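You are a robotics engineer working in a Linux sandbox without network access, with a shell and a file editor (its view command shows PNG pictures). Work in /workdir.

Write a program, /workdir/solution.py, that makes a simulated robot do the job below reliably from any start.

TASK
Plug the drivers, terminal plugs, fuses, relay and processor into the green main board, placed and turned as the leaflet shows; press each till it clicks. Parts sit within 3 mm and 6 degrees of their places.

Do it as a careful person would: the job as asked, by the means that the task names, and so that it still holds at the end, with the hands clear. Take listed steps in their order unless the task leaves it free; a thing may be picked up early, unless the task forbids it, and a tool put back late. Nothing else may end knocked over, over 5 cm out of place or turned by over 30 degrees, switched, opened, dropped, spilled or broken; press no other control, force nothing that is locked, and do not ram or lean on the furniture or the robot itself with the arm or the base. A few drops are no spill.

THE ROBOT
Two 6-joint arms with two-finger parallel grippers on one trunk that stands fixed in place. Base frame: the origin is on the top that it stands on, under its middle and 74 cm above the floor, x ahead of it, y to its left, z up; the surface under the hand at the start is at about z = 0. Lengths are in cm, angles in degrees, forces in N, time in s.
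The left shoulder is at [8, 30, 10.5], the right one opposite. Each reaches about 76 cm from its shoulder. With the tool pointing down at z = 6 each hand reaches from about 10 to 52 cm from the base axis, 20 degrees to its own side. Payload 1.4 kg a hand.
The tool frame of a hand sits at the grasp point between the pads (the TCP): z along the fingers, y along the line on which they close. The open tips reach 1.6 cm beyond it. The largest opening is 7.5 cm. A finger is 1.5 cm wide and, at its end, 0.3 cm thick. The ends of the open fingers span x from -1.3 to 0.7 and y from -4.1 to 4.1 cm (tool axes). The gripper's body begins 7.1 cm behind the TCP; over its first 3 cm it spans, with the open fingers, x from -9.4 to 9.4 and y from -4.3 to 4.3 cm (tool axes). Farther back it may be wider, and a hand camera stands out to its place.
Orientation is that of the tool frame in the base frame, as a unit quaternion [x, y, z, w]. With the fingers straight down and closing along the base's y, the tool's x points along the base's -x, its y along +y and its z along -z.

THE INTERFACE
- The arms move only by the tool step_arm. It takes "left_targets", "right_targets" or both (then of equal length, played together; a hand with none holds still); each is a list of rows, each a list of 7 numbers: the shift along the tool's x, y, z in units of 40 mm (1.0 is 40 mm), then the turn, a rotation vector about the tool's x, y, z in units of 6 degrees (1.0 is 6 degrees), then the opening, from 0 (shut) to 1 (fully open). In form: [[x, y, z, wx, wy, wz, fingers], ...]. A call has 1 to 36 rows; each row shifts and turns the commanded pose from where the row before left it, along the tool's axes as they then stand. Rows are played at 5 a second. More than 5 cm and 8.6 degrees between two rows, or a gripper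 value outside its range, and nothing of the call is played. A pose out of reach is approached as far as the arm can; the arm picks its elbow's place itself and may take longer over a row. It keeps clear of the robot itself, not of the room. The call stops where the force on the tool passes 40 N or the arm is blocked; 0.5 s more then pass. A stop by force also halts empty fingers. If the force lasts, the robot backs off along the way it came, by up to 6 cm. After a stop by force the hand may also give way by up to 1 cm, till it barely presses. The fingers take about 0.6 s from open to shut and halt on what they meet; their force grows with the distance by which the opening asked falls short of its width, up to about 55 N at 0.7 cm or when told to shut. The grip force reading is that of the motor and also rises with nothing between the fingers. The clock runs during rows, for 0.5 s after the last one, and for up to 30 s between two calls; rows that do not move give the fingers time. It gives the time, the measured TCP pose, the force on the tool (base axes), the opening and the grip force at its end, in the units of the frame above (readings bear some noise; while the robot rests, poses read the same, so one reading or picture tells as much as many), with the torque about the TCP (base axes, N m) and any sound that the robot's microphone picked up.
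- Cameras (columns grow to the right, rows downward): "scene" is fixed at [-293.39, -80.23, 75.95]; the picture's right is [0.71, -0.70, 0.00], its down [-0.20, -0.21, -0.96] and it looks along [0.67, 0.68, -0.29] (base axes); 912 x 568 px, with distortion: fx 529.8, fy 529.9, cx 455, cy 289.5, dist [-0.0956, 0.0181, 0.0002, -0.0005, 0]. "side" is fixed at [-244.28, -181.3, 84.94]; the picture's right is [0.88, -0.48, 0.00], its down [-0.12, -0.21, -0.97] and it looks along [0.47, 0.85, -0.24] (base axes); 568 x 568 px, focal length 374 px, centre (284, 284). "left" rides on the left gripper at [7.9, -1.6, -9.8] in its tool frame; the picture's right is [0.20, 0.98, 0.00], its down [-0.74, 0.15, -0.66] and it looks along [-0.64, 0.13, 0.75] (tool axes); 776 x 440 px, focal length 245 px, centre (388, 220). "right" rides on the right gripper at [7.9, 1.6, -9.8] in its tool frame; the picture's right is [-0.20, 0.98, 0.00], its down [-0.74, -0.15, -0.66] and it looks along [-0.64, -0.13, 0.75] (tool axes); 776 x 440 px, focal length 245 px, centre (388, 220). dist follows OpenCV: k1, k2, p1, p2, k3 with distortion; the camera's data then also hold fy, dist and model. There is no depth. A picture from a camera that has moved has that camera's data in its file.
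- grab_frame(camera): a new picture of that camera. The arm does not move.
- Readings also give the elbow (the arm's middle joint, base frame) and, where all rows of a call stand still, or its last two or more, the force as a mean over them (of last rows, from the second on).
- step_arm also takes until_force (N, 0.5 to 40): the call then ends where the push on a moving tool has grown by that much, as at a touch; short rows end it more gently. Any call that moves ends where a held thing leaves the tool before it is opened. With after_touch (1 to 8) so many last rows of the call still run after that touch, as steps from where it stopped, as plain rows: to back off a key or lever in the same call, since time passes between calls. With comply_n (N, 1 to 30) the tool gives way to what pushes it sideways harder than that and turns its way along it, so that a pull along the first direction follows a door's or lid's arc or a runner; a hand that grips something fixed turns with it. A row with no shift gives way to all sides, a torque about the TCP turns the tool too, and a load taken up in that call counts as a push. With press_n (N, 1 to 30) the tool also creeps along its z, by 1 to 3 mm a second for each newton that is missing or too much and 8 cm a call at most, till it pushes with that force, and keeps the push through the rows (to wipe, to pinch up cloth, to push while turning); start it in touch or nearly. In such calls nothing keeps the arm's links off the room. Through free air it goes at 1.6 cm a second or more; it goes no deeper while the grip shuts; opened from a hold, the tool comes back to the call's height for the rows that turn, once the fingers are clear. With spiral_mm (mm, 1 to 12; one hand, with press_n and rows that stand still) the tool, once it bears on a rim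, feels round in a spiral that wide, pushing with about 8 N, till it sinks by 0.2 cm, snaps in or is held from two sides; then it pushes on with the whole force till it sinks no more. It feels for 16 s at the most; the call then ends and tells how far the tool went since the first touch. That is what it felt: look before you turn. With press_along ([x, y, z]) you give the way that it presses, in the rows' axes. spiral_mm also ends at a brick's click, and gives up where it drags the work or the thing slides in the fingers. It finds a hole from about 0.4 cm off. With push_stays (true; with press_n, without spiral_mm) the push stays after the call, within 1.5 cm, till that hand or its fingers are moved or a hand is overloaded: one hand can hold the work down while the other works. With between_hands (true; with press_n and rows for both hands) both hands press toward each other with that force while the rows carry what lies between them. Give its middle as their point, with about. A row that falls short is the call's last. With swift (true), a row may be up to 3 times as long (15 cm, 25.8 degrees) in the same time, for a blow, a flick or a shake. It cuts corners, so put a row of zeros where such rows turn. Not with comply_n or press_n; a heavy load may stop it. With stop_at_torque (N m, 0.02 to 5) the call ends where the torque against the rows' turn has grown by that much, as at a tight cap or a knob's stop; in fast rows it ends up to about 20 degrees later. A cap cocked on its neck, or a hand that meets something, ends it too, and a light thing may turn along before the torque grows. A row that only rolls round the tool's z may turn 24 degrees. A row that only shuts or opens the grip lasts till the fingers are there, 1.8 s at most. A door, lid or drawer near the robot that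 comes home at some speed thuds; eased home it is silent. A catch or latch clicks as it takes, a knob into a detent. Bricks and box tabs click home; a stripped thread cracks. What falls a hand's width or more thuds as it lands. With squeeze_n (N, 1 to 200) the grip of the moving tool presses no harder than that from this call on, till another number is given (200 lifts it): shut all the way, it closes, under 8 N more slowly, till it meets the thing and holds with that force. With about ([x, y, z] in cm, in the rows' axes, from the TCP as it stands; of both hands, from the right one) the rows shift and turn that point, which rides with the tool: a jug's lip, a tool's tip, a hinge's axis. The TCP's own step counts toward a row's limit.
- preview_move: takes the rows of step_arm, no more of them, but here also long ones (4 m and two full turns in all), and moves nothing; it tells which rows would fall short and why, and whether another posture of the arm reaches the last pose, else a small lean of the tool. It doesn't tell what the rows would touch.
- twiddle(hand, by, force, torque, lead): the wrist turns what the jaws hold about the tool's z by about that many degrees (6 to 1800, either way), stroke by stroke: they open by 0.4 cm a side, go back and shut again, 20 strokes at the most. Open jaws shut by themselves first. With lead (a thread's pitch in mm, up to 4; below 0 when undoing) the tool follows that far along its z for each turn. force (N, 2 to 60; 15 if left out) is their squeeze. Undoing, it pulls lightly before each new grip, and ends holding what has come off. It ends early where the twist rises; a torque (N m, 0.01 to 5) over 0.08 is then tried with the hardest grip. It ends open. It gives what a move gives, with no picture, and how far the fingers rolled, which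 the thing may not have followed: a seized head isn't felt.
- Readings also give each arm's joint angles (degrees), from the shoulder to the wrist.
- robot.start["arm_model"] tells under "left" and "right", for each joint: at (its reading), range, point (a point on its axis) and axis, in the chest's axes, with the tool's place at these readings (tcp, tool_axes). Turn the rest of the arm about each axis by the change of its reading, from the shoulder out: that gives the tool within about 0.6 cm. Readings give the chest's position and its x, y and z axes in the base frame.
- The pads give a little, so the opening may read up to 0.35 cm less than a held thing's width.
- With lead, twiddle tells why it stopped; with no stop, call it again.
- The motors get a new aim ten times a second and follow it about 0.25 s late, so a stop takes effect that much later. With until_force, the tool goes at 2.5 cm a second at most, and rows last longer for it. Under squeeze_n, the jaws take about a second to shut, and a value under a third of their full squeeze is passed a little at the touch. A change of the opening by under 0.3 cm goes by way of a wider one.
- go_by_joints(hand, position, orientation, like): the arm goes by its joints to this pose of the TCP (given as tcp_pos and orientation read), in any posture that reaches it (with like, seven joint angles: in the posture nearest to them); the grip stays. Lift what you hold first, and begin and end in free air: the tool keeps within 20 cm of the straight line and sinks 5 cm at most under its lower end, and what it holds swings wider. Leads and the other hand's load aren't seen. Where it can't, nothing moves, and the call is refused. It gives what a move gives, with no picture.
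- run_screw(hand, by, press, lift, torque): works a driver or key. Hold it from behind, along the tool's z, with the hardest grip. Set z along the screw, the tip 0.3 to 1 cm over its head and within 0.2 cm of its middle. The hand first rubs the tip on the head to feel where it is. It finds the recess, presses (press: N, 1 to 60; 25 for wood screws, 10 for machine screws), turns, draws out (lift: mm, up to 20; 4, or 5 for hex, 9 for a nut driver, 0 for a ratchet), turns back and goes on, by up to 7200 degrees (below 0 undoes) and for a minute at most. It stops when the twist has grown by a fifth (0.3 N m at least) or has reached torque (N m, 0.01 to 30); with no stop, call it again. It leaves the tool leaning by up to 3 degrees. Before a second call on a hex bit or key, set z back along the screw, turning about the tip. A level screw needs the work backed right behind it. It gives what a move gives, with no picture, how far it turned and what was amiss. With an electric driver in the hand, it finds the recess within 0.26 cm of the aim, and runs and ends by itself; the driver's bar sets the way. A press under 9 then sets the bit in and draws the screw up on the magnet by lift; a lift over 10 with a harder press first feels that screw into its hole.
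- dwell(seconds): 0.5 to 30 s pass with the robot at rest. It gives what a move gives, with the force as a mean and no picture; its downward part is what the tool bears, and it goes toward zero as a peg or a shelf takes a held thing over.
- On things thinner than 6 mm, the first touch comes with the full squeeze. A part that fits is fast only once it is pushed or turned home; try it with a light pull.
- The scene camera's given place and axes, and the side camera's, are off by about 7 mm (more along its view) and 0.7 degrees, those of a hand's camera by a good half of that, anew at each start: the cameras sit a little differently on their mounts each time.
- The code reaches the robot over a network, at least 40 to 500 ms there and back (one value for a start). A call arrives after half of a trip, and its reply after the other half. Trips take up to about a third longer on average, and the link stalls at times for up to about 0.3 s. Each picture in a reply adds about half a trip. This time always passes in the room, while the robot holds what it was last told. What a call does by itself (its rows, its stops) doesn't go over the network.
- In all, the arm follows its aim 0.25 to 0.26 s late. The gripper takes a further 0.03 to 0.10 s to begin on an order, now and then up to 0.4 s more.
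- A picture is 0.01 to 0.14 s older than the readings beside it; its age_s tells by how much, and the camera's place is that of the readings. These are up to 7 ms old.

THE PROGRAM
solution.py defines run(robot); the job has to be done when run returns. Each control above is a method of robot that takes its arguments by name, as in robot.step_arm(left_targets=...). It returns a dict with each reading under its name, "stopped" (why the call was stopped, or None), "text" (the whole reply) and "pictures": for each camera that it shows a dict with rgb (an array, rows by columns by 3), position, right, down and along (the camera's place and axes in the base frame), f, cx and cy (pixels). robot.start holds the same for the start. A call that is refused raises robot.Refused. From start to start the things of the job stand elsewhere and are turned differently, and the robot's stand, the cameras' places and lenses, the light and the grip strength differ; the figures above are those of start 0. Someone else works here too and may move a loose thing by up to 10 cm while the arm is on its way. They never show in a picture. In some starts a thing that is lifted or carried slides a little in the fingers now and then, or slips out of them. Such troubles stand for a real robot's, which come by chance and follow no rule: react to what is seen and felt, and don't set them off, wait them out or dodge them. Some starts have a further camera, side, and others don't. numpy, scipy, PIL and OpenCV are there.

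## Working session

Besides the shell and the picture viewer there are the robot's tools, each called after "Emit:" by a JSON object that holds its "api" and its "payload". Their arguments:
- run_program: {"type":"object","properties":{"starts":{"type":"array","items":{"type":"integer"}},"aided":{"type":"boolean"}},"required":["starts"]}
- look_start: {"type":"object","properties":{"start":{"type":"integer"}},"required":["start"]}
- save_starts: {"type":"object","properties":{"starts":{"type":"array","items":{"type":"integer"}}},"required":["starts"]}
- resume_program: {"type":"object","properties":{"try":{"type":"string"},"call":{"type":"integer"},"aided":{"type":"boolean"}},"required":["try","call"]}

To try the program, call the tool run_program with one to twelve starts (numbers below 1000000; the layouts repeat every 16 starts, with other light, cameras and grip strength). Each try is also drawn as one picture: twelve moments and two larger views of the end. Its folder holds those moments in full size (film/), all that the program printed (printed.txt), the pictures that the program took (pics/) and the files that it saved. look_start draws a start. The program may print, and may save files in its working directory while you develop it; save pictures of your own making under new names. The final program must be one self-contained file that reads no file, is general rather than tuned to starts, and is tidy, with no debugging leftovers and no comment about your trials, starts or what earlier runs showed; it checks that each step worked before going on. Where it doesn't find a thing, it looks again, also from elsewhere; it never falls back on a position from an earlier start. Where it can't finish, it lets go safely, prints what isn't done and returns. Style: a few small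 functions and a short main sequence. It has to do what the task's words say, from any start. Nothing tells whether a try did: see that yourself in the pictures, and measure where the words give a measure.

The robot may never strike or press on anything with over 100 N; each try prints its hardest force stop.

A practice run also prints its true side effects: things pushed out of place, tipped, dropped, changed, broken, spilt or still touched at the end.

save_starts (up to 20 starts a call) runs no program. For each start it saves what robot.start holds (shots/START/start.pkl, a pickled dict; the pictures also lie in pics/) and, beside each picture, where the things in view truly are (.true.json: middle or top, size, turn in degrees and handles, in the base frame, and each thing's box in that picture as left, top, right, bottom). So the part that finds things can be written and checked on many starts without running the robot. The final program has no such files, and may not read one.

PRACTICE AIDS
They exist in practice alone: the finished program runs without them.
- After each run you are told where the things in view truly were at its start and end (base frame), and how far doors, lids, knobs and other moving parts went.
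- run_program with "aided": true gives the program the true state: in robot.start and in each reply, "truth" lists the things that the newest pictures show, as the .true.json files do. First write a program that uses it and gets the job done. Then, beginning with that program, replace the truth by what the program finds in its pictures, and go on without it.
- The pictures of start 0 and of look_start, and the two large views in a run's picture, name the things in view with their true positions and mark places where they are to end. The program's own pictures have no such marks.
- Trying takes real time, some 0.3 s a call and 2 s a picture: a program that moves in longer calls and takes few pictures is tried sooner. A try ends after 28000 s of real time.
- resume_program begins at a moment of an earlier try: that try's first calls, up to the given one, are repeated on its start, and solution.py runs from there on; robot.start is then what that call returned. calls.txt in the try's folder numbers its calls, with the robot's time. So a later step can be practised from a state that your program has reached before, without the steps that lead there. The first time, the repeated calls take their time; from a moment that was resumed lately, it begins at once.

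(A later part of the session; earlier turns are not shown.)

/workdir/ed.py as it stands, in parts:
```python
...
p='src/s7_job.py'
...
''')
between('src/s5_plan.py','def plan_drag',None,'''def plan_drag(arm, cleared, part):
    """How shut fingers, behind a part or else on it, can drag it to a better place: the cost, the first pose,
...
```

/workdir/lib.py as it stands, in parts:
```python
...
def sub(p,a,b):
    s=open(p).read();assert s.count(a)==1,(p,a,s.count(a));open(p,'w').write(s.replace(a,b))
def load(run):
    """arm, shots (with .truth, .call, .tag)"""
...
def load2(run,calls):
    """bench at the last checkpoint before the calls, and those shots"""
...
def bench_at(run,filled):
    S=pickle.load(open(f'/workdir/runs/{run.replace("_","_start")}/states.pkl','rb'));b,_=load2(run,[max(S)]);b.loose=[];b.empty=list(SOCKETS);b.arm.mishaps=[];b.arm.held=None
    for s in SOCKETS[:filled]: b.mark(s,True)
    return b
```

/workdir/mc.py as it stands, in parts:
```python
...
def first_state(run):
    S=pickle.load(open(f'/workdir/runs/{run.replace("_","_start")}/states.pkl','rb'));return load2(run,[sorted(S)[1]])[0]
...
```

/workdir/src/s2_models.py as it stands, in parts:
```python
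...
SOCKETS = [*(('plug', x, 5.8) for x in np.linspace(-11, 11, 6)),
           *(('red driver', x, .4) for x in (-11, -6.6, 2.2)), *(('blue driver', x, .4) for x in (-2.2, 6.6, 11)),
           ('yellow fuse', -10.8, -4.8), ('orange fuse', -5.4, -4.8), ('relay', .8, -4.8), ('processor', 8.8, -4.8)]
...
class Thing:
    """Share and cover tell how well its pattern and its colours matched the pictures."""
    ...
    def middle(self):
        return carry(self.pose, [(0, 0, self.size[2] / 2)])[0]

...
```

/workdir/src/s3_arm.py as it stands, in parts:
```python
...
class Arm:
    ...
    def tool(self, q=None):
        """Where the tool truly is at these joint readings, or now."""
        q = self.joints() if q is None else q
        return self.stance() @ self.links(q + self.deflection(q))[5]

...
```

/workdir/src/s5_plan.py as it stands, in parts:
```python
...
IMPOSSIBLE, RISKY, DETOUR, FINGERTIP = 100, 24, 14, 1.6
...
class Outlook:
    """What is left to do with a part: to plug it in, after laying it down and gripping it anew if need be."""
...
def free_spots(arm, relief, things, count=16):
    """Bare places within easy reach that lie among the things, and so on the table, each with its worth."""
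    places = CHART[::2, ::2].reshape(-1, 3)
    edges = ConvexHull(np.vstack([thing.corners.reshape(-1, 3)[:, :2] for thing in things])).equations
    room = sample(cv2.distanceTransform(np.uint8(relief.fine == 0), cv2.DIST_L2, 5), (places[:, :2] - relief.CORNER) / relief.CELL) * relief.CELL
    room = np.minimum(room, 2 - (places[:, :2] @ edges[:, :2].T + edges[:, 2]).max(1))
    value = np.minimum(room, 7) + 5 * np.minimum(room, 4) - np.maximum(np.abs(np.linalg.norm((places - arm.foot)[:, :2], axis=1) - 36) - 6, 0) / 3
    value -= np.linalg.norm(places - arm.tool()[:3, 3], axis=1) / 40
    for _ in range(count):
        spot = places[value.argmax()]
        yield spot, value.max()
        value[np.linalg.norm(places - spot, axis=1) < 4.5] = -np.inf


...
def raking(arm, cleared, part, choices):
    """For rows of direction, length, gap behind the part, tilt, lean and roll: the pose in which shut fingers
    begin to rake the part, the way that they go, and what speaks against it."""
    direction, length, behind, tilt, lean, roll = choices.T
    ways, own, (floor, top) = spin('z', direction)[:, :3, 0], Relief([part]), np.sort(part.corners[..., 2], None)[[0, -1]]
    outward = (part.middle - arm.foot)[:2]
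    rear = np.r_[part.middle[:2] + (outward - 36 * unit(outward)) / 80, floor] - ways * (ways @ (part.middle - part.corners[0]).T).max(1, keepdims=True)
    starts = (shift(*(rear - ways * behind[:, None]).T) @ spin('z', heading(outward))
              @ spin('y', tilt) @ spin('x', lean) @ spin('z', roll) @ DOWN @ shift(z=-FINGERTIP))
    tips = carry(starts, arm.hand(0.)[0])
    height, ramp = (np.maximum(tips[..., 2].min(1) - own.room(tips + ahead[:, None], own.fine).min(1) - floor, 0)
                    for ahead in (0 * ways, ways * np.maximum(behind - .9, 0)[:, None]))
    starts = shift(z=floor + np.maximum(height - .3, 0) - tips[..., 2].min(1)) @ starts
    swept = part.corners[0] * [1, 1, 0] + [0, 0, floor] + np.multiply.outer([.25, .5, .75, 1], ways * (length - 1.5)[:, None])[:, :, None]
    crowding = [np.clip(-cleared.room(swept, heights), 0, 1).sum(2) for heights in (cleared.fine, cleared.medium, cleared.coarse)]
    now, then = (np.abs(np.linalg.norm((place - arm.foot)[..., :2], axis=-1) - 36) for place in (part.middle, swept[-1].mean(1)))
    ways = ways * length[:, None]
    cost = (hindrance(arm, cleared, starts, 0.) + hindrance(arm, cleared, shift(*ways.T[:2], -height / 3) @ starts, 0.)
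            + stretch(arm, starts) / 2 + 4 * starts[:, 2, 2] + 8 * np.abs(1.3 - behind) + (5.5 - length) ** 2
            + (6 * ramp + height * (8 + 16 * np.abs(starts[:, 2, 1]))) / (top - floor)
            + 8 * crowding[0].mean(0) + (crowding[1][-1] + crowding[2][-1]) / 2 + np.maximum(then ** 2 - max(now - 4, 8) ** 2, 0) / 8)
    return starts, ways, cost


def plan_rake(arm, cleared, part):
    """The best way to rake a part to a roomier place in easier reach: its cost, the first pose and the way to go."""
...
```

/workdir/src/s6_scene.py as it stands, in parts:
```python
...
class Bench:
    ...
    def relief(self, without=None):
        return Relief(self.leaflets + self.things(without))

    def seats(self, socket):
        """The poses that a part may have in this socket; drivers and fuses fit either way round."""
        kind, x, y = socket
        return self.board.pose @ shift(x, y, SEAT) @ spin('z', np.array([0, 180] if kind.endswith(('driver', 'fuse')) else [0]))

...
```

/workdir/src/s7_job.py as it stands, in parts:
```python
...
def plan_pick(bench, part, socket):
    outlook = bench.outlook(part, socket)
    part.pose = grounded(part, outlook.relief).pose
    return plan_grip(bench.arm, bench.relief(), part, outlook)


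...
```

```bash
cd /workdir && cat src/s6_scene.py
```

```text
# ---------------------------------------------------------------- keeping track of the table

def calibrate(arm, sights):
    """Sets the arm's errors so that all sights (a shot, the board's pose before its camera) put the board in
    one level place. Gives that place and the misfit of each sight."""
    q, seen = np.array([shot.joints for shot, _ in sights]), np.array([pose for _, pose in sights])
    middles = [shift(*BOARD_POINTS[sample(shot.open, project(carry(pose, BOARD_POINTS))) > 0].mean(0)) for shot, pose in sights]
    first = levelled(sights[-1][0].camera @ seen[-1])

    def misfits(values):
        arm.errors = USUAL_ERRORS + values[3:] * ERROR_SPREAD
        board = first @ shift(*values[:2]) @ spin('z', values[2])
        gaps = [gap(board @ middle, pose @ middle) for pose, middle in zip(arm.tool(q) @ arm.mount() @ seen, middles)]
        return board, np.array(gaps) / np.repeat([.06, .18], 3)

    best = least_squares(lambda values: np.r_[misfits(values)[1].ravel(), values], np.zeros(27), loss='soft_l1', f_scale=2)
    board, gaps = misfits(best.x)
    return board, np.abs(gaps).max(1)


def first_glimpse(arm):
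    """Where this hand's picture at the start suggests the board to be, and how strongly."""
    return locate([Shot(arm, arm.robot.start['pictures'][arm.name])], BOARD_MARKS)


def find_board(shot, board, others=()):
    """The board as this picture shows it, where it was or anywhere else; None if it does not. Close up, beside
    a part, a poor match will do if it is just where the board was."""
    for anywhere in (False, True):
        pose = locate([shot], BOARD_MARKS)[0] if anywhere else board.pose
        found = fit([shot], replace(board, pose=pose), (6, 5, 4, 3, 2, 2, 1.5, 1, 1, .6, .6), others, fine=1)
        expected = others and distance(found.pose, board.pose) < .7 and angle_between(found.pose, board.pose) < 1.8
        if found.share > (.12 if expected else .35):
            return found
    return None


def find_trays(shots):
    trays, pose = [], None
    for _ in range(2):
        pose, score = locate(shots, TRAY_MARKS, shun=pose)
        if score > .2:
            views = sharpest(shots, carry(pose, [point for _, point, _ in TRAY_MARKS]), 3)
            trays.append(max((fit(views, Thing(kind, pose @ spin('z', turn)), (4, 3, 2, 1, 1), fine=1, stiffness=(0, 0, 1e9, 1e9, 1e9, 0))
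                              for kind in ('tray A', 'tray B') for turn in (0, 180)), key=lambda tray: tray.cover))
    return trays


class Bench:
    """The working arm, and what is known of the things before it."""

    def __init__(self, arm, idle):
        self.arm, self.white, self.board = arm, None, Thing('main board', first_glimpse(arm)[0])
        self.body = [Thing('trunk', np.eye(4)), Thing('idle arm', levelled(idle.links(idle.joints())[0]))]
        self.leaflets, self.trays, self.loose, self.empty, self.lost_at = [], [], [], list(SOCKETS), None
        self.tried, self.troubles = set(), {}

    def things(self, without=None):
        return [thing for thing in (*self.body, self.board, *self.trays, *self.loose) if thing and thing is not without]

    def parts(self, kind):
        return [part for part in self.loose if part.kind == kind]

    def blocking(self, socket):
        """The loose parts that lie on this socket."""
        return [part for part in self.loose if np.linalg.norm(part.middle[:2] - self.seats(socket)[0, :2, 3]) < 2.8]

    def relief(self, without=None):
        return Relief(self.leaflets + self.things(without))

    def seats(self, socket):
        """The poses that a part may have in this socket; drivers and fuses fit either way round."""
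        kind, x, y = socket
        return self.board.pose @ shift(x, y, SEAT) @ spin('z', np.array([0, 180] if kind.endswith(('driver', 'fuse')) else [0]))

    def assembly(self, without=None):
        """The boxes of the board and of the parts plugged into it."""
        filled = [socket for socket in SOCKETS if socket not in (*self.empty, without)]
        return np.vstack([MODELS['main board'], *(MODELS[kind] + [x, y, SEAT, x, y, SEAT, 0] for kind, x, y in filled)])

    def mark(self, socket, filled):
        self.empty = [other for other in SOCKETS if (not filled if other == socket else other in self.empty)]
        self.board.boxes = self.assembly()

    def outlook(self, part, socket):
        """What is left to do with a part, if it is for this socket or else for the next one of its kind."""
        socket = next(other for other in (socket, *self.empty, *SOCKETS) if other[0] == part.kind)
        return Outlook(self.arm, self.relief(part), part.kind, self.seats(socket))

    def snap(self):
        return Shot(self.arm, self.arm.robot.grab_frame(camera=self.arm.name)['pictures'][self.arm.name], self.white)

    def look_around(self, earlier, count):
        """Adds pictures of the whole table; till the leaflet is found the arm keeps near its foot."""
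        shots, relief = list(earlier), self.relief()
        for _ in range(count):
            travel(self.arm, relief, overview(self.arm, relief, shots, 58 if self.leaflets else 42))
            shots.append(self.snap())
        return shots

    def look_at(self, points, away, earlier=()):
        relief, radius = self.relief(), np.linalg.norm((points.mean(0) - self.arm.foot)[:2]) + 5
        travel(self.arm, relief, vantage(self.arm, relief, points, away, earlier, max(radius, 52) if self.white else 45))
        return self.snap()

    def sight_board(self, earlier=()):
        """Looks for the board till a picture shows it well; gives that picture."""
        shots = list(earlier)
        for attempt in range(9):
            shots = self.look_around(shots, 1) if attempt % 3 == 2 else [*shots, self.look_at(carry(self.board.pose, BOARD_POINTS), 22, shots)]
            board = find_board(shots[-1], self.board)
            self.board.pose = board.pose if board else locate(shots[-1:], BOARD_MARKS)[0]
            if board:
                return shots[-1]
        raise Setback('the main board is not in sight')

    def calibrate(self):
        """Looks at the board in many postures till the sights agree; gives their pictures."""
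        sights = []
        for _ in range(30):
            shot = self.sight_board([shot for shot, _ in sights])
            sights.append((shot, inverse(shot.camera) @ self.board.pose))
            self.board.pose, misfits = calibrate(self.arm, sights)
            log('calibrate', misfits, shot.joints.round())
            while misfits.max() > 6 and len(sights) > 1:
                sights = [sight for sight, misfit in zip(sights[1:], misfits[1:]) if misfit < misfits.max()] or sights[-1:]
                self.board.pose, misfits = calibrate(self.arm, sights)
            if len(sights) == 10:
                return [shot for shot, _ in sights]
        raise Setback('the sights of the main board do not agree')

    def survey(self):
        """Calibrates the arm on the main board, then finds everything else."""
        shots = self.calibrate()
        self.white = table_grey(shots)
        for shot in shots:
            shot.white = self.white
            shot.place()
        shots = self.look_around(shots, 2)
        self.find_leaflet(shots)
        self.resurvey(shots, 5)

    def find_leaflet(self, shots):
        pose, score = locate(shots, LEAFLET_MARKS, 2)
        log('leaflet', score, gap(np.eye(4), pose))
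        if score > .18:
            self.leaflets = [Thing('leaflet', pose)]

    def resurvey(self, earlier=(), count=10):
        shots = self.look_around(earlier, count)
        self.find_leaflet(shots)
        self.trays = find_trays(shots)
        self.take_stock(shots, self.arm.foot, 82)

    def follow_trays(self, shot, part):
        """Whether the part lies on a tray; if so, the tray is put exactly where the picture shows it."""
        under = [tray for tray in self.trays if (np.abs(carry(inverse(tray.pose), [part.middle])[0, :2]) < tray.size[:2] / 2).all()]
        for tray in under:
            tray.pose = fit([shot], Thing(tray.kind, tray.pose), (6, 4, 3, 2), self.loose, fine=1, stiffness=(5, 5, 1e9, 1e9, 1e9, .5)).pose
        return bool(under)

    def upset(self, shot, point, radius):
        """Whether the colour of the main board or a tray shows near a point where the table should be bare."""
        bare = 1 - grow(np.uint8(render(self.leaflets + self.things(), shot.camera)[1] >= 0), 8)
        odd = np.uint8(np.maximum(shot.likeness('pcb'), shot.likeness('teal')) > .8) * bare * shot.open
        near = CHART[np.linalg.norm(CHART - point, axis=-1) < radius + 3]
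        log('upset', sample(1 - grow(1 - odd, 5), shot.pixels(near)).sum())
        return sample(1 - grow(1 - odd, 5), shot.pixels(near)).sum() > 40

    def inspect(self, point, radius, count=2):
        """Looks closely at what lies round a point."""
        shots = []
        for _ in range(count):
            shots.append(self.look_at(around(point, radius / 2), radius + 7, shots))
        if any(self.upset(shot, point, radius) for shot in shots):
            self.resurvey([self.sight_board()])
        self.take_stock(shots, point, radius)

    def in_socket(self, shots, socket, doubt=0.):
        """The best match of a part that stands in this socket, maybe at a slant or turned the wrong way."""
        part, board, views = Thing(socket[0], self.seats(socket)[0]), replace(self.board, boxes=self.assembly(socket)), []
        for shot in map(copy, shots):
            shot.camera = board.pose @ inverse((find_board(shot, board, [part]) or board).pose) @ shot.camera
            views.append(shot.facing(part.middle))
        part = max((fit(views, Thing(part.kind, part.pose @ spin('y', slant)), (1.5, 1, .7, .7), [board], stiffness=(60, 60, 60, .01, .01, .1))
                    for slant in (0, -6, 6)), key=lambda seen: seen.share)
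        poses = part.pose @ likenesses(part.kind)
        right, *wrong = (merit(fit(views, Thing(part.kind, pose), [.7], [board])) for pose in poses)
        return replace(part, pose=poses[np.argmax([right - doubt, *wrong])])

    def take_stock(self, shots, centre, radius):
        """Finds afresh the loose parts that these pictures show within a circle."""
        def inside(points):
            return (np.linalg.norm((points - centre)[..., :2], axis=-1) < radius) & (
                sum(sample(1 - grow(1 - shot.open, 10), shot.pixels(points)) for shot in shots) > 0)

        self.loose = [part for part in self.loose if not inside(part.middle[None])[0]]
        for socket in self.empty:
            points = around(self.seats(socket)[0, :3, 3], 1.5)
            part = socket in self.tried and inside(points).any() and self.in_socket(sharpest(shots, points, 3), socket)
            if part and part.share > .4 and part.cover > -.08:
                self.loose.append(part)
                log('in socket', describe(self, part))
        tall = Relief(self.body + self.leaflets)
        for kind, wanted in Counter(kind for kind, _, _ in self.empty).items():
            untried, chart, found = inside(CHART + [0, 0, 1.4]) & (tall.room(CHART, tall.fine) > -1.2) & (CHART[..., 0] > -8), None, 0
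            for _ in range(wanted + 4):
                chart = hints(shots, self.things(), kind) if chart is None else chart
                if found == wanted or (chart * untried).max() < .04:
                    break
                point = CHART.reshape(-1, 3)[(chart * untried).argmax()] + [0, 0, 1.4]
                part = recognise(sharpest(shots, around(point, 1.5), 3), self.things(), kind, point)
                log('stock', kind, (chart * untried).max(), point, self.is_new(part), describe(self, part))
                if self.is_new(part):
                    self.loose.append(part)
                    chart, found = None, found + 1
                else:
                    untried &= np.linalg.norm((CHART - point)[..., :2], axis=-1) > 2.5
            surplus = [part for part in self.loose if part.kind == kind][:-wanted]
            self.loose = [part for part in self.loose if part not in surplus]

    def is_new(self, part):
        """Whether a match is good, could lie there, and is neither print on the leaflet nor a part already known."""
        share, cover = dict(processor=(.5, 0), relay=(.55, .08)).get(part.kind, (.3, .08))
        known = [other.middle for other in self.loose] + [Thing(socket[0], self.seats(socket)[0]).middle for socket in SOCKETS if socket not in self.empty]
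        sheet = Relief(self.leaflets)
        return (part.share > share and part.cover > cover and -2 < part.corners[..., 2].min() < 5.5
                and sheet.room(part.middle[None] * [1, 1, 0], sheet.fine)[0] > -.4
                and all(np.linalg.norm(part.middle - middle) > 1 for middle in known))
```

```bash
cd /workdir && export OMP_NUM_THREADS=1 && cat > t40.py <<'E'
from lib import *
for run,ns in (('042_54',(12,13)),('040_36',(12,13)),('037_25',(12,13)),('037_26',(12,13)),('037_22',(12,13))):
  for n in ns:
    b=bench_at(run,n);s=SOCKETS[n];o=Outlook(b.arm,b.relief(),s[0],b.seats(s))
    print(run,s[0],np.linalg.norm((b.seats(s)[0][:3,3]-b.arm.foot)[:2]).round(1),o.when_laid,o.when_gripped.min().round(1))
b,S=load2('042_54',[118]);print([(p.kind,p.middle.round(1)) for p in b.loose],b.arm.foot)
part=min(b.loose,key=lambda p:np.linalg.norm(p.middle[:2]-[4.7,-4.8]));sock=[s for s in SOCKETS if s[0]==part.kind][0]
t=time.time();print(plan_pick(b,part,sock)[:2],time.time()-t)
print(plan_rake(b.arm,b.relief(part),part)[0])
E
python3 - < t40.py
```

```text
042_54 yellow fuse 16.8 [26.71 51.01 44.49 51.01 26.71] 1.1
042_54 orange fuse 14.4 [32.55 56.85 50.34 56.85 32.55] 1.2
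040_36 yellow fuse 15.4 [32.16 53.26 48.57 53.26 32.16] 1.0
040_36 orange fuse 18.9 [32.8  16.76 35.63 16.76 32.8 ] 1.0
037_25 yellow fuse 15.8 [25.58 47.91 42.44 47.91 25.58] 1.0
037_25 orange fuse 13.3 [31.38 53.7  48.24 53.7  31.38] 1.1
037_26 yellow fuse 18.5 [29.17 52.53 46.19 52.53 29.17] 1.0
037_26 orange fuse 21.4 [31.72 19.38 45.18 19.38 31.72] 1.0
037_22 yellow fuse 16.8 [25.35 47.42 41.95 47.42 25.35] 1.0
037_22 orange fuse 14.4 [31.27 53.35 47.88 53.35 31.27] 1.1
[('plug', array([ 44.7, -51.6,   0.7])), ('plug', array([ 37.2, -45.1,   1.3])), ('plug', array([ 37.3, -33.4,   1.4])), ('plug', array([ 43.9, -63.5,   1.1])), ('plug', array([ 10.3, -43.7,   1. ])), ('plug', array([ 38.4, -63.3,   2.3])), ('red driver', array([34.8, -3.5,  1.9])), ('red driver', array([ 41.7, -30.7,   1.2])), ('red driver', array([ 10.4, -17.2,   0.7])), ('blue driver', array([18.6, -7.4,  2. ])), ('blue driver', array([ 36.2, -14.5,   1.1])), ('blue driver', array([43.3, -6.5,  1.1])), ('relay', array([  36.3, -100.8,    1.4])), ('processor', array([ 22.2, -67.7,   0.7])), ('yellow fuse', array([13. , 11.4,  0.4])), ('orange fuse', array([11.8,  1.6,  0.4]))] [  6.  -30.   10.5]
grip 48.01 20.78 [  4.  -48.    0.    0.    0.    0.    1.1] tilt 48.0 [ 73. -12. 152. -10.  74. -11.]
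(np.float64(48.00851196658755), np.float64(20.7816146298182)) 1.059112787246704
rake -3.73 [ 267.15    5.34    1.3     9.01    5.49 -109.73] [ 71.  27.  96.  64.  85. 103.] [-0.27 -5.34  0.  ]
-3.7326527160348495
```

```bash
cd /workdir && export OMP_NUM_THREADS=1 && cat > t41.py <<'E'
from lib import *
import mc
b,S=load2('042_54',[143]);print([(p.kind,p.middle.round(1)) for p in b.loose if 'fuse' in p.kind],b.arm.foot)
part=min(b.loose,key=lambda p:np.linalg.norm(p.middle[:2]-[4.7,-4.8]));sock=[s for s in SOCKETS if s[0]==part.kind][0]
b.arm.mishaps=[]
t=time.time();print(plan_pick(b,part,sock)[:2],time.time()-t)
print(plan_rake(b.arm,b.relief(part),part)[0])
C=pickle.load(open('/tmp/mc0.pkl','rb'))+pickle.load(open('/tmp/mc1.pkl','rb'))
B={}
rows=[]
for run,L in C:
    if run not in B: B[run]=mc.first_state(run)
    b=B[run];k,p=L[-1];t=Thing(k,p);rows.append((np.linalg.norm((t.middle-b.arm.foot)[:2]),t.middle[0],t.middle[1]*b.arm.side,k,run))
r=np.array([x[0] for x in rows]);print(np.histogram(r,[0,6,8,10,12,15,20,30,50,60,65,68,71,74,90]))
for x in sorted(rows):
    if x[0]<66: print(np.round(x[:3],0),x[3],x[4],end=' | ')
E
python3 - < t41.py
```

```text
[('yellow fuse', array([13.1, 11.5,  0.5])), ('orange fuse', array([ 4.7, -4.8,  0.5]))] [  6.  -30.   10.5]
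grip 454.54 228.73 [  0.   -58.   -23.69  10.47  -0.77   0.24   0.89] tilt 66.31 [138.  -2. 161.  -8. 154. -14.]
(np.float64(454.53760549248204), np.float64(228.73054507418703)) 1.7849433422088623
rake 40.65 [146.86   0.14   1.27 -27.72   8.39 -97.09] [ 62. -19. 153.  23.  68.  70.] [-0.11  0.07  0.  ]
40.65115487607906
(array([ 0,  3,  3,  0,  0,  0, 13, 18, 10, 16, 42, 36, 22, 19]), array([ 0,  6,  8, 10, 12, 15, 20, 30, 50, 60, 65, 68, 71, 74, 90]))
[ 7. 13. 29.] red driver 037_30 | [ 7. 12. 27.] red driver 037_30 | [ 7. 13. 33.] red driver 037_27 | [ 8. 14. 31.] blue driver 040_37 | [ 9. 14. 33.] red driver 040_36 | [10. 13. 36.] red driver 037_27 | [23. -5.  9.] red driver 037_27 | [24.  3.  7.] plug 040_33 | [24.  5.  6.] blue driver 037_30 | [24. -5.  8.] red driver 037_30 | [24. -2.  7.] plug 036_8 | [25.  7.  5.] plug 037_16 | [25.  8.  5.] orange fuse 040_36 | [25. -3.  7.] plug 036_8 | [26.  8.  4.] plug 040_33 | [26. -6.  7.] red driver 037_30 | [27.  7.  3.] blue driver 037_28 | [29.  7.  1.] plug 037_26 | [30.  7.  0.] plug 037_16 | [32. 11. -1.] blue driver 040_36 | [32. 10. -2.] plug 037_16 | [33.  5. -3.] plug 037_16 | [34.  8. -4.] blue driver 037_27 | [34.  5. -4.] plug 040_33 | [35. 10. -5.] red driver 037_25 | [35.  5. -5.] plug 040_47 | [37.  4. -7.] relay 040_34 | [38.  2. -8.] relay 036_8 | [39.  5. -9.] processor 040_33 | [ 40.   6. -10.] orange fuse 037_22 | [43. 42.  7.] orange fuse 037_25 | [ 43.   8. -13.] relay 036_8 | [44. 42.  5.] orange fuse 037_25 | [47. 52. 21.] orange fuse 040_33 | [47. 44.  2.] red driver 037_22 | [ 49.  17. -17.] relay 040_37 | [ 49.  26. -15.] plug 040_33 | [ 51.  32. -14.] plug 036_8 | [ 53.  40. -11.] plug 040_33 | [54. 51. 60.] plug 037_25 | [ 55.  40. -12.] processor 037_26 | [ 57.  35. -19.] relay 040_47 | [58.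 53. -3.] plug 037_26 | [ 58.  42. -15.] relay 040_47 | [ 58.  43. -15.] processor 037_26 | [59. 61. 51.] red driver 040_33 | [59. 65. 37.] plug 037_30 | [61. 64. 48.] yellow fuse 040_34 | [61. 67. 25.] orange fuse 040_33 | [61. 67. 29.] orange fuse 040_35 | [62. 63. 55.] plug 037_30 | [62. 62. 56.] plug 037_27 | [63. 68. 20.] yellow fuse 040_39 | [63. 68. 21.] orange fuse 040_33 | [63. 69. 28.] orange fuse 037_16 | [64. 66. 52.] blue driver 040_35 | [64. 59. 66.] plug 037_27 | [64. 70. 26.] orange fuse 037_26 | [64. 66. 53.] plug 037_30 | [64. 70. 20.] yellow fuse 040_39 | [65. 69. 45.] orange fuse 037_16 | [65. 71. 25.] blue driver 037_16 | [65. 71. 26.] orange fuse 037_26 | [65. 71. 32.] plug 037_30 | [65. 71. 30.] yellow fuse 040_33 | [65. 68. 50.] plug 037_27 | [65. 62. 63.] blue driver 037_26 | [65. 71. 31.] yellow fuse 040_37 | [66. 71. 20.] red driver 040_34 | [66. 68. 51.] blue driver 036_8 | [66. 72. 28.] orange fuse 037_26 | [66. 64. 60.] blue driver 040_33 | [66. 70. 44.] red driver 040_33 | [66. 65. 60.] processor 037_27 | [66. 67. 55.] red driver 040_37 | 
```

```bash
cd /workdir && export OMP_NUM_THREADS=1 && cat > e.py <<'E'
from lib import *
sub('src/s5_plan.py',"8 * np.abs(1.3 - behind) + (5.5 - length) ** 2\n","8 * np.abs(1.3 - behind) + (5.5 - length) ** 2 + 40 * np.maximum(2.8 - length, 0)\n")
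E
python3 - < e.py; cat > t41.py <<'E'
from lib import *
import mc
b,S=load2('042_54',[143]);print([(p.kind,p.middle.round(1)) for p in b.loose if 'fuse' in p.kind],b.arm.foot)
part=min(b.loose,key=lambda p:np.linalg.norm(p.middle[:2]-[4.7,-4.8]));sock=[s for s in SOCKETS if s[0]==part.kind][0]
b.arm.mishaps=[]
for i in range(3): plan_rake(b.arm,b.relief(part),part)[0]
C=pickle.load(open('/tmp/mc0.pkl','rb'))+pickle.load(open('/tmp/mc1.pkl','rb'))
B={}
import lib;lib.log=lambda *a:0
rows=[]
for run,L in C:
    if run not in B: B[run]=mc.first_state(run)
    b=B[run];b.loose=[Thing(k,p) for k,p in L];t=b.loose[-1];r=np.linalg.norm((t.middle-b.arm.foot)[:2])
    if r>60: continue
    sock=[s for s in SOCKETS if s[0]==t.kind][0]
    c,risk,*_=plan_pick(b,t,sock)
    if risk>RISKY:
        cost,st,way=plan_rake(b.arm,b.relief(t),t)
        print(run,t.kind,np.round([r,t.middle[0],t.middle[1]*b.arm.side],1),round(risk),'rake',round(cost),(way[:2]*[1,b.arm.side]).round(1),flush=True)
E
timeout 570 python3 - < t41.py
```

```text
[('yellow fuse', array([13.1, 11.5,  0.5])), ('orange fuse', array([ 4.7, -4.8,  0.5]))] [  6.  -30.   10.5]
rake 47.46 [ 104.33    2.95    2.3   -23.69   14.41 -112.62] [ 58. -20. 154.  32.  64.  79.] [-0.73  2.86  0.  ]
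rake 48.72 [ 101.06    2.92    1.9   -23.81   14.29 -110.81] [ 59. -20. 154.  31.  64.  79.] [-0.56  2.87  0.  ]
rake 48.79 [  97.71    2.87    1.75  -24.52   14.22 -110.75] [ 60. -20. 155.  30.  64.  80.] [-0.38  2.84  0.  ]
037_16 plug [32.6  5.5 -2.6] 140 rake 41 [ 4.  -1.7]
040_34 relay [37.4  4.2 -7.4] 82 rake -1 [-3.6 -3.1]
036_8 relay [37.8  1.6 -7.5] 179 rake 46 [4.3 0.9]
037_26 processor [ 58.3  42.8 -15.2] 174 rake 7 [-4.   3.9]
037_30 red driver [26.2 -5.9  6.6] 31 rake 12 [-2.3 -1.9]
037_30 red driver [ 7.  12.3 26.9] 26 rake 50 [5.9 0.2]
037_30 red driver [ 6.7 12.7 29. ] 29 rake 39 [5.3 3. ]
040_33 plug [34.2  5.  -4.2] 32 rake 38 [ 2.  -4.4]
037_27 red driver [ 7.2 12.5 33.2] 30 rake 44 [ 5.7 -2.1]
037_27 blue driver [34.1  8.3 -4.1] 28 rake 11 [-3.8 -0.4]
040_47 plug [35.   5.2 -5. ] 43 rake 17 [-3.4 -2.5]
```

```bash
cd /workdir && cat src/s3_arm.py && grep -n "def trunk" -A12 src/s2_models.py
```

```text
# ---------------------------------------------------------------- the arm

JOINT_LOW = np.array([-140, -80, 30, -86, 5, -116])
JOINT_HIGH = np.array([140, 112, 165, 86, 175, 116])
JOINT_GIVE = np.degrees(.01 / np.array([80, 80, 80, 10, 10, 10]))  # per N cm
UPPER_ARM, FOREARM, WRIST = 26.4, np.array([24.5, 6.]), 7.4
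FLANGE = DOWN @ shift(4.4, 0, 16.62)
FULL_OPENING = 7.5
# Cross sections of a finger from its tip back: z, least x, greatest x, thickness.
FINGER = np.array([(1.6, -.55, .55, .25), (.5, -1.4, .6, .55), (-.7, -2.3, .65, .9), (-2, -3.4, .7, 1.4),
                   (-3.3, -4.6, .8, 1.9), (-5.1, -6.8, .85, 2.45), (-6.9, -9.5, .9, 2.45)])
# Boxes in the left tool's frame that the robot keeps off itself: middle and half size.
HAND_BULK = np.array([(-4.2, 0, -6.2, 4.2, 5.5, .5), (8.7, -1.7, -11.2, .2, .6, .4),
                      (-5.1, 0, -15.3, 1.5, 1.8, 6.3), (-.5, 0, -2.1, .5, 3.8, 2.7)])
HOUSING_EDGE, SHOULDER_RADIUS = list(product([1], (-4.5, 0, 4.5), (-6.3, -9.2))), 4.9
# Balls that stand for the robot's body beside the left arm: middle and radius.
UPPER_ARM_BALLS = np.array([(0, 0, 0, 5.7), *((-.3, 0, z, 4.9) for z in (6, 9, 12))])
FOOT_BALLS = np.array([(7.1, y, 4.5, 4) for y in np.linspace(22.3, 37.7, 7)])
POST_BALLS = np.array([(0, 0, 3.8, 6.2), (-22, -12, 20, 24), *((0, 0, z, 3.3) for z in range(10, 45, 4))])
# What the readings miss: joint offsets, joint sag per cm of lever, the camera's mount, the arm's foot.
USUAL_ERRORS = np.r_[[0] * 6, 0, .01, .003, .04, .05, 0, [0] * 6, 0, 0, -.1, 0, -1, 0]
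ERROR_SPREAD = np.r_[.1, .7, .7, 2.5, 2.5, 2.5, 0, .007, .01, .02, .02, .02, [.4] * 3, [.35] * 3, 0, 0, .2, .4, .5, 0]


def finger_points(width):
    """Corners of both fingers in the tool frame, by finger and cross section."""
    return np.array([[[(x, side * (width / 2 + y), z) for x in (x0, x1) for y in (0, thick)]
                      for z, x0, x1, thick in FINGER] for side in (-1, 1)])


class Arm:
    """One arm: its kinematics as read and as calibrated, and its moves."""

    def __init__(self, robot, name):
        self.robot, self.name, self.reply = robot, name, robot.start
        self.side = 1 if name == 'left' else -1
        self.foot = np.array([6., 30. * self.side, 10.5])
        self.aim, self.balks, self.opening = self.reading(), 1, FULL_OPENING
        self.given_mount = inverse(self.aim) @ camera_pose(robot.start['pictures'][name])
        self.errors, self.droop, self.held = USUAL_ERRORS, 0, None
        self.clicks, self.popped, self.given_up, self.mishaps = 0, False, [], []

    def reading(self):
        pose = shift(*self.reply[self.name + '_tcp_pos'])
        pose[:3, :3] = Rotation.from_quat(self.reply[self.name + '_orientation']).as_matrix()
        return pose

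    def width(self):
        return self.reply[self.name + '_grip_width']

    def joints(self):
        return self.solve(self.reading())

    def mount(self):
        return self.given_mount @ from_vector(self.errors[12:18])

    def links(self, q):
        """The frames of the six links as read; the last is the tool."""
        a, b, c, d, e, f = np.moveaxis(q, -1, 0)
        frames = [shift(*self.foot) @ spin('z', -self.side * a)]
        for step in (shift(2) @ spin('y', b), shift(z=UPPER_ARM) @ spin('y', c - 90),
                     shift(FOREARM[0], 0, FOREARM[1]) @ spin('y', d - 90),
                     shift(z=-WRIST) @ spin('x', self.side * (e - 90)), spin('z', self.side * f) @ FLANGE):
            frames.append(frames[-1] @ step)
        return frames

    def solve(self, pose, least_elbow=0):
        """The joint angles at which the tool reads this pose, or comes nearest to it if it is too far."""
        wrist = shift(*-self.foot) @ pose @ inverse(FLANGE)
        turn = heading(wrist[..., :3, 3])
        m = spin('z', -turn) @ wrist
        pitch, lean = np.arctan2(m[..., 0, 2], m[..., 2, 2]), np.arcsin(np.clip(-m[..., 1, 2], -1, 1))
        x, z = m[..., 0, 3] - 2 + WRIST * np.sin(pitch), m[..., 2, 3] + WRIST * np.cos(pitch)
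        fore = np.hypot(*FOREARM)
        bend = np.arccos(np.clip((x * x + z * z - UPPER_ARM ** 2 - fore ** 2) / (2 * UPPER_ARM * fore), -1, 1))
        bend = np.maximum(bend, np.radians(least_elbow - heading(FOREARM)))
        shoulder = np.degrees(np.arctan2(x, z) - np.arctan2(fore * np.sin(bend), UPPER_ARM + fore * np.cos(bend)))
        elbow = np.degrees(bend) + heading(FOREARM)
        return np.stack([-self.side * turn, shoulder, elbow, np.degrees(pitch) - shoulder - elbow + 180,
                         90 + self.side * np.degrees(lean), self.side * heading(m[..., 1, 1::-1])], -1)

    def deflection(self, q):
        """By how much the joints truly stand off their readings."""
        frames = self.links(q)
        hand = carry(frames[5], [(-4.4, 0, -9)])[..., 0, :]
        levers = [np.cross(hand - frame[..., :3, 3], frame[..., :3, axis])[..., 2]
                  for frame, axis in zip(frames, (2, 1, 1, 1, 0, 2))]
        return self.errors[:6] + self.errors[6:12] * np.stack(levers, -1) * [0, 1, 1, 1, self.side, self.side]

    def tool(self, q=None):
        """Where the tool truly is at these joint readings, or now."""
        q = self.joints() if q is None else q
        return self.stance() @ self.links(q + self.deflection(q))[5]

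    def load(self):
        """The held part, in the base frame."""
        return Thing(self.held.kind, self.tool() @ self.held.pose)

    def stance(self):
        return shift(*self.foot) @ from_vector(self.errors[18:]) @ shift(*-self.foot)

    def posture(self, pose):
        """The joint readings at which the tool truly has this pose."""
        q = self.solve(inverse(self.stance()) @ pose)
        return self.solve(self.links(q - self.deflection(q))[5], JOINT_LOW[2])

    def leeway(self, pose):
        """Degrees left to the nearest joint stop at this pose; below 0 it is out of reach."""
        q = self.posture(pose)
        return np.minimum(q - JOINT_LOW, JOINT_HIGH - q).min(-1) - 10 * np.maximum(distance(self.tool(q), pose) - .2, 0)

    def hand(self, width):
        """Points on the fingertips, and points on the rest of the hand, in the tool frame."""
        fingers = finger_points(0)
        fingers = np.concatenate([fingers, (fingers[:, 1:] + fingers[:, :-1]) / 2], 1)
        fingers = np.concatenate([fingers, (fingers[:, :, :2] + fingers[:, :, 2:]) / 2], 2).reshape(-1, 3)
        camera = carry(self.mount(), list(product((-1.4, 0, 1.4), (-1, 0, 1), (-2.2, 0))))
        housing = [*product(np.linspace(-9.6, 1, 6), (-4.5, 4.5), (-6.3, -9.2)), *product([1], (-2.2, 0, 2.2), [-6.3]),
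                   *product([-9.5], np.linspace(-4.5, 4.5, 5), [-5.2]), *product((-7, -1.8), (-2.6, 2.6), (-13, -17, -21))]
        shut = np.array([*fingers, *camera, *housing])
        sides = np.repeat([(0, -1, 0), (0, 1, 0), (0, 0, 0)], [len(fingers) // 2] * 2 + [len(shut) - len(fingers)], 0)
        points, tips = shut + np.multiply.outer(width / 2, sides), shut[:, 2] > -1.5
        return points[..., tips, :], points[..., ~tips, :]

    def outline(self, tool, width):
        """The same in the base frame, with the wrist."""
        tips, rest = self.hand(width)
        wrist = carry(self.links(self.solve(tool))[3], list(product((-3, 4, 10), (-3, 3), (-10, 0))))
        return carry(tool, tips), np.concatenate([carry(tool, rest), wrist], -2)

    def elbow_room(self, q):
        """By how much the hand may come nearer to the arm's own root, and to the post."""
        def room(frame, balls):
            middles = carry(inverse(frames[5]) @ frame, balls[:, :3] * mirror) * mirror
            outside = np.maximum(np.abs(middles[..., None, :] - HAND_BULK[:, :3]) - HAND_BULK[:, 3:], 0)
            return (np.sqrt((outside ** 2 @ np.ones(3)).min(-1)) - balls[:, 3]).min(-1)

        frames, true, mirror = self.links(q), self.links(q + self.deflection(q)), np.array([1, self.side, 1])
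        shoulder = np.linalg.norm(carry(inverse(true[1]) @ true[5], HOUSING_EDGE), axis=-1).min(-1) - SHOULDER_RADIUS
        return np.array([np.min([shoulder, room(frames[1], UPPER_ARM_BALLS), room(np.eye(4), FOOT_BALLS)], 0), room(np.eye(4), POST_BALLS)])

    def play(self, poses):
        """Commands these poses (as read), each in one row if a row can go that far."""
        steps = []
        for start, end in zip([self.aim, *poses], poses):
            count = int(max(distance(start, end) / 4.7, angle_between(start, end) / 8.3)) + 1
            steps += [nudge(start, gap(start, end) * (i + 1) / count) for i in range(count)]
        for first in range(0, len(steps), 36):
            aims = [self.aim, *steps[first:first + 36]]
            rows = [np.r_[gap(np.eye(4), inverse(start) @ end) / [4, 4, 4, 6, 6, 6], self.opening / FULL_OPENING].tolist()
                    for start, end in zip(aims, aims[1:])]
            self.reply, self.aim = self.robot.step_arm(**{self.name + '_targets': rows}), aims[-1]
            self.clicks += 'snap' in self.reply['text'] or 'click' in self.reply['text']
            self.popped |= 'pop' in self.reply['text']
            short = re.search(r'out of reach.*?row (\d+)', self.reply['text'])
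            if self.reply['stopped'] or short:
                self.aim = self.reading() if self.reply['stopped'] else aims[int(short[1]) - 1]
                self.balks += 1
                self.fail(self.reply['stopped'] or 'the arm fell short')

    def fail(self, reason):
        """Gives a step up, and shuns the present pose in the next plans."""
        self.mishaps.append(self.tool())
        raise Setback(reason)

    def lag(self):
        return self.solve(self.aim) - self.joints()

    def anchor(self):
        """In free air, makes the commanded pose known again if the robot has not played all rows as given."""
        if self.balks or np.abs(self.lag()).max() > .9:
            with suppress(self.robot.Refused):
                self.reply = self.robot.go_by_joints(
                    hand=self.name, position=self.aim[:3, 3].tolist(), like=list(self.reply[self.name + '_joint angles']),
                    orientation=Rotation.from_matrix(self.aim[:3, :3]).as_quat().tolist())

    def spaced(self, postures, stride):
        """Poses (as read) along straight joint moves through the postures, a row apart."""
        line = np.vstack([np.linspace(a, b, 30) for a, b in zip(postures, postures[1:])])
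        poses = self.links(line)[5]
        rows = np.maximum(distance(poses[1:], poses[:-1]) / stride, angle_between(poses[1:], poses[:-1]) / 8)
        rows = np.r_[0, np.cumsum(np.maximum(rows, np.abs(np.diff(line, axis=0)).max(1) / 14))]
        marks = np.linspace(0, rows[-1], int(rows[-1]) + 2)[1:]
        return list(self.links(np.stack([np.interp(marks, rows, joint) for joint in line.T], 1))[5])

    def follow(self, *legs, stride=4.):
        """Moves through runs of postures, without cutting the corners between the runs."""
        starts = [self.solve(self.aim)] + [leg[-1] for leg in legs]
        self.play([pose for start, leg in zip(starts, legs) for pose in self.spaced([start, *leg], stride)])

    def slide(self, pose, stride=1.5):
        """A short straight move to a true pose."""
        start = self.tool(self.solve(self.aim))
        self.follow([self.posture(nudge(start, gap(start, pose) * share)) for share in (.3, .7, 1)], stride=stride)

    def settle(self, pose, within):
        """Brings the tool to a true pose nearby, unless it is held up, and tells how far off it stays.
        A fading quiver frees the joints from their friction."""
        target = pose
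        for _ in range(3):
            quiver = np.outer([0, .5, -.45, .4, -.35, .25, 0], [1, 1, -1, 1, 1, 1])
            self.play(self.links(np.clip(self.posture(target) + quiver, JOINT_LOW, JOINT_HIGH))[5])
            self.droop = self.lag()
            if distance(self.tool(), pose) < within or np.abs(self.droop[:3]).max() > 1.5:
                break
            target = nudge(target, .8 * np.clip(gap(self.tool(), pose), -.8, .8))
        return distance(self.tool(), pose)

    def braced(self, poses, spot, forces):
        """The postures to command so that the tool, at these true poses, bears straight down on a spot with these
        forces: they run ahead by as much as each joint gives, so that the hand does not tilt."""
        q = self.posture(poses)
        heights = carry(self.tool(q[:, None] + np.eye(7, 6) / 10) @ inverse(poses)[:, None], [spot])[..., 0, 2]
        return q - np.c_[forces] * np.degrees(heights[:, :6] - heights[:, 6:]) * 10 * JOINT_GIVE

    def bear(self, poses, spot, forces):
        self.play(self.links(np.clip(self.braced(poses, spot, forces) + self.droop, JOINT_LOW, JOINT_HIGH))[5])

    def grip(self, opening):
        self.opening = min(opening, FULL_OPENING)
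        self.play([self.aim])
94:def trunk():
95-    boxes = box('slate', 0, 0, 7, 7, 0, 16) + box('slate', 5, 30, 11, 22, 0, 1) + box('slate', 5, -30, 11, 22, 0, 1)
96-    for angle in np.radians(np.arange(10, 90, 10)):
97-        boxes += box('slate', 0, 0, 10.4 * np.cos(angle), 10.4 * np.sin(angle), 0, 5.5)
98-    return boxes
99-
100-
101-MODELS = {name: np.array(boxes) for name, boxes in {
102-    'plug': plug(), 'red driver': driver('red'), 'blue driver': driver('blue'), 'yellow fuse': fuse('yellow'),
103-    'orange fuse': fuse('orange'), 'relay': relay(), 'processor': processor(), 'main board': main_board(),
104-    'tray A': tray([(1.2, 3.2)] * 6 + [(3, .8)] * 2), 'tray B': tray([(2.5, 1.3)] * 6 + [(4.4, 1.2), (2.4, 1.6)]),
105-    'leaflet': leaflet(), 'trunk': trunk(), 'idle arm': box('slate', 14, 0, 44, 16, 0, 45),
106-    'shoulder': box('slate', 0, 0, 9, 9, -10.5, 4), 'upper arm': box('slate', 0, 0, 8, 10, -4, 31),
```

```bash
cd /workdir && export OMP_NUM_THREADS=1 && cat > e.py <<'E'
from lib import *
sub('src/s5_plan.py',"    value -= np.linalg.norm(places - arm.tool()[:3, 3], axis=1) / 40\n","    value -= np.linalg.norm(places - arm.tool()[:3, 3], axis=1) / 40 + np.maximum(18 - np.linalg.norm(places, axis=1), 0) / 2\n")
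E
python3 - < e.py; ./build.py && timeout 575 python3 fake.py 037_22 | tail -5
```

```text
1837 lines
16 of 16 parts are plugged in.
real 315 s, cpu 312 s
```

```bash
cd /workdir && rm -rf src_v7 && cp -r src src_v7 && df -h . | tail -1 && du -sh runs
```

```text
/dev/vda        252G  8.3G   73G  11% /
6.3G	runs
```

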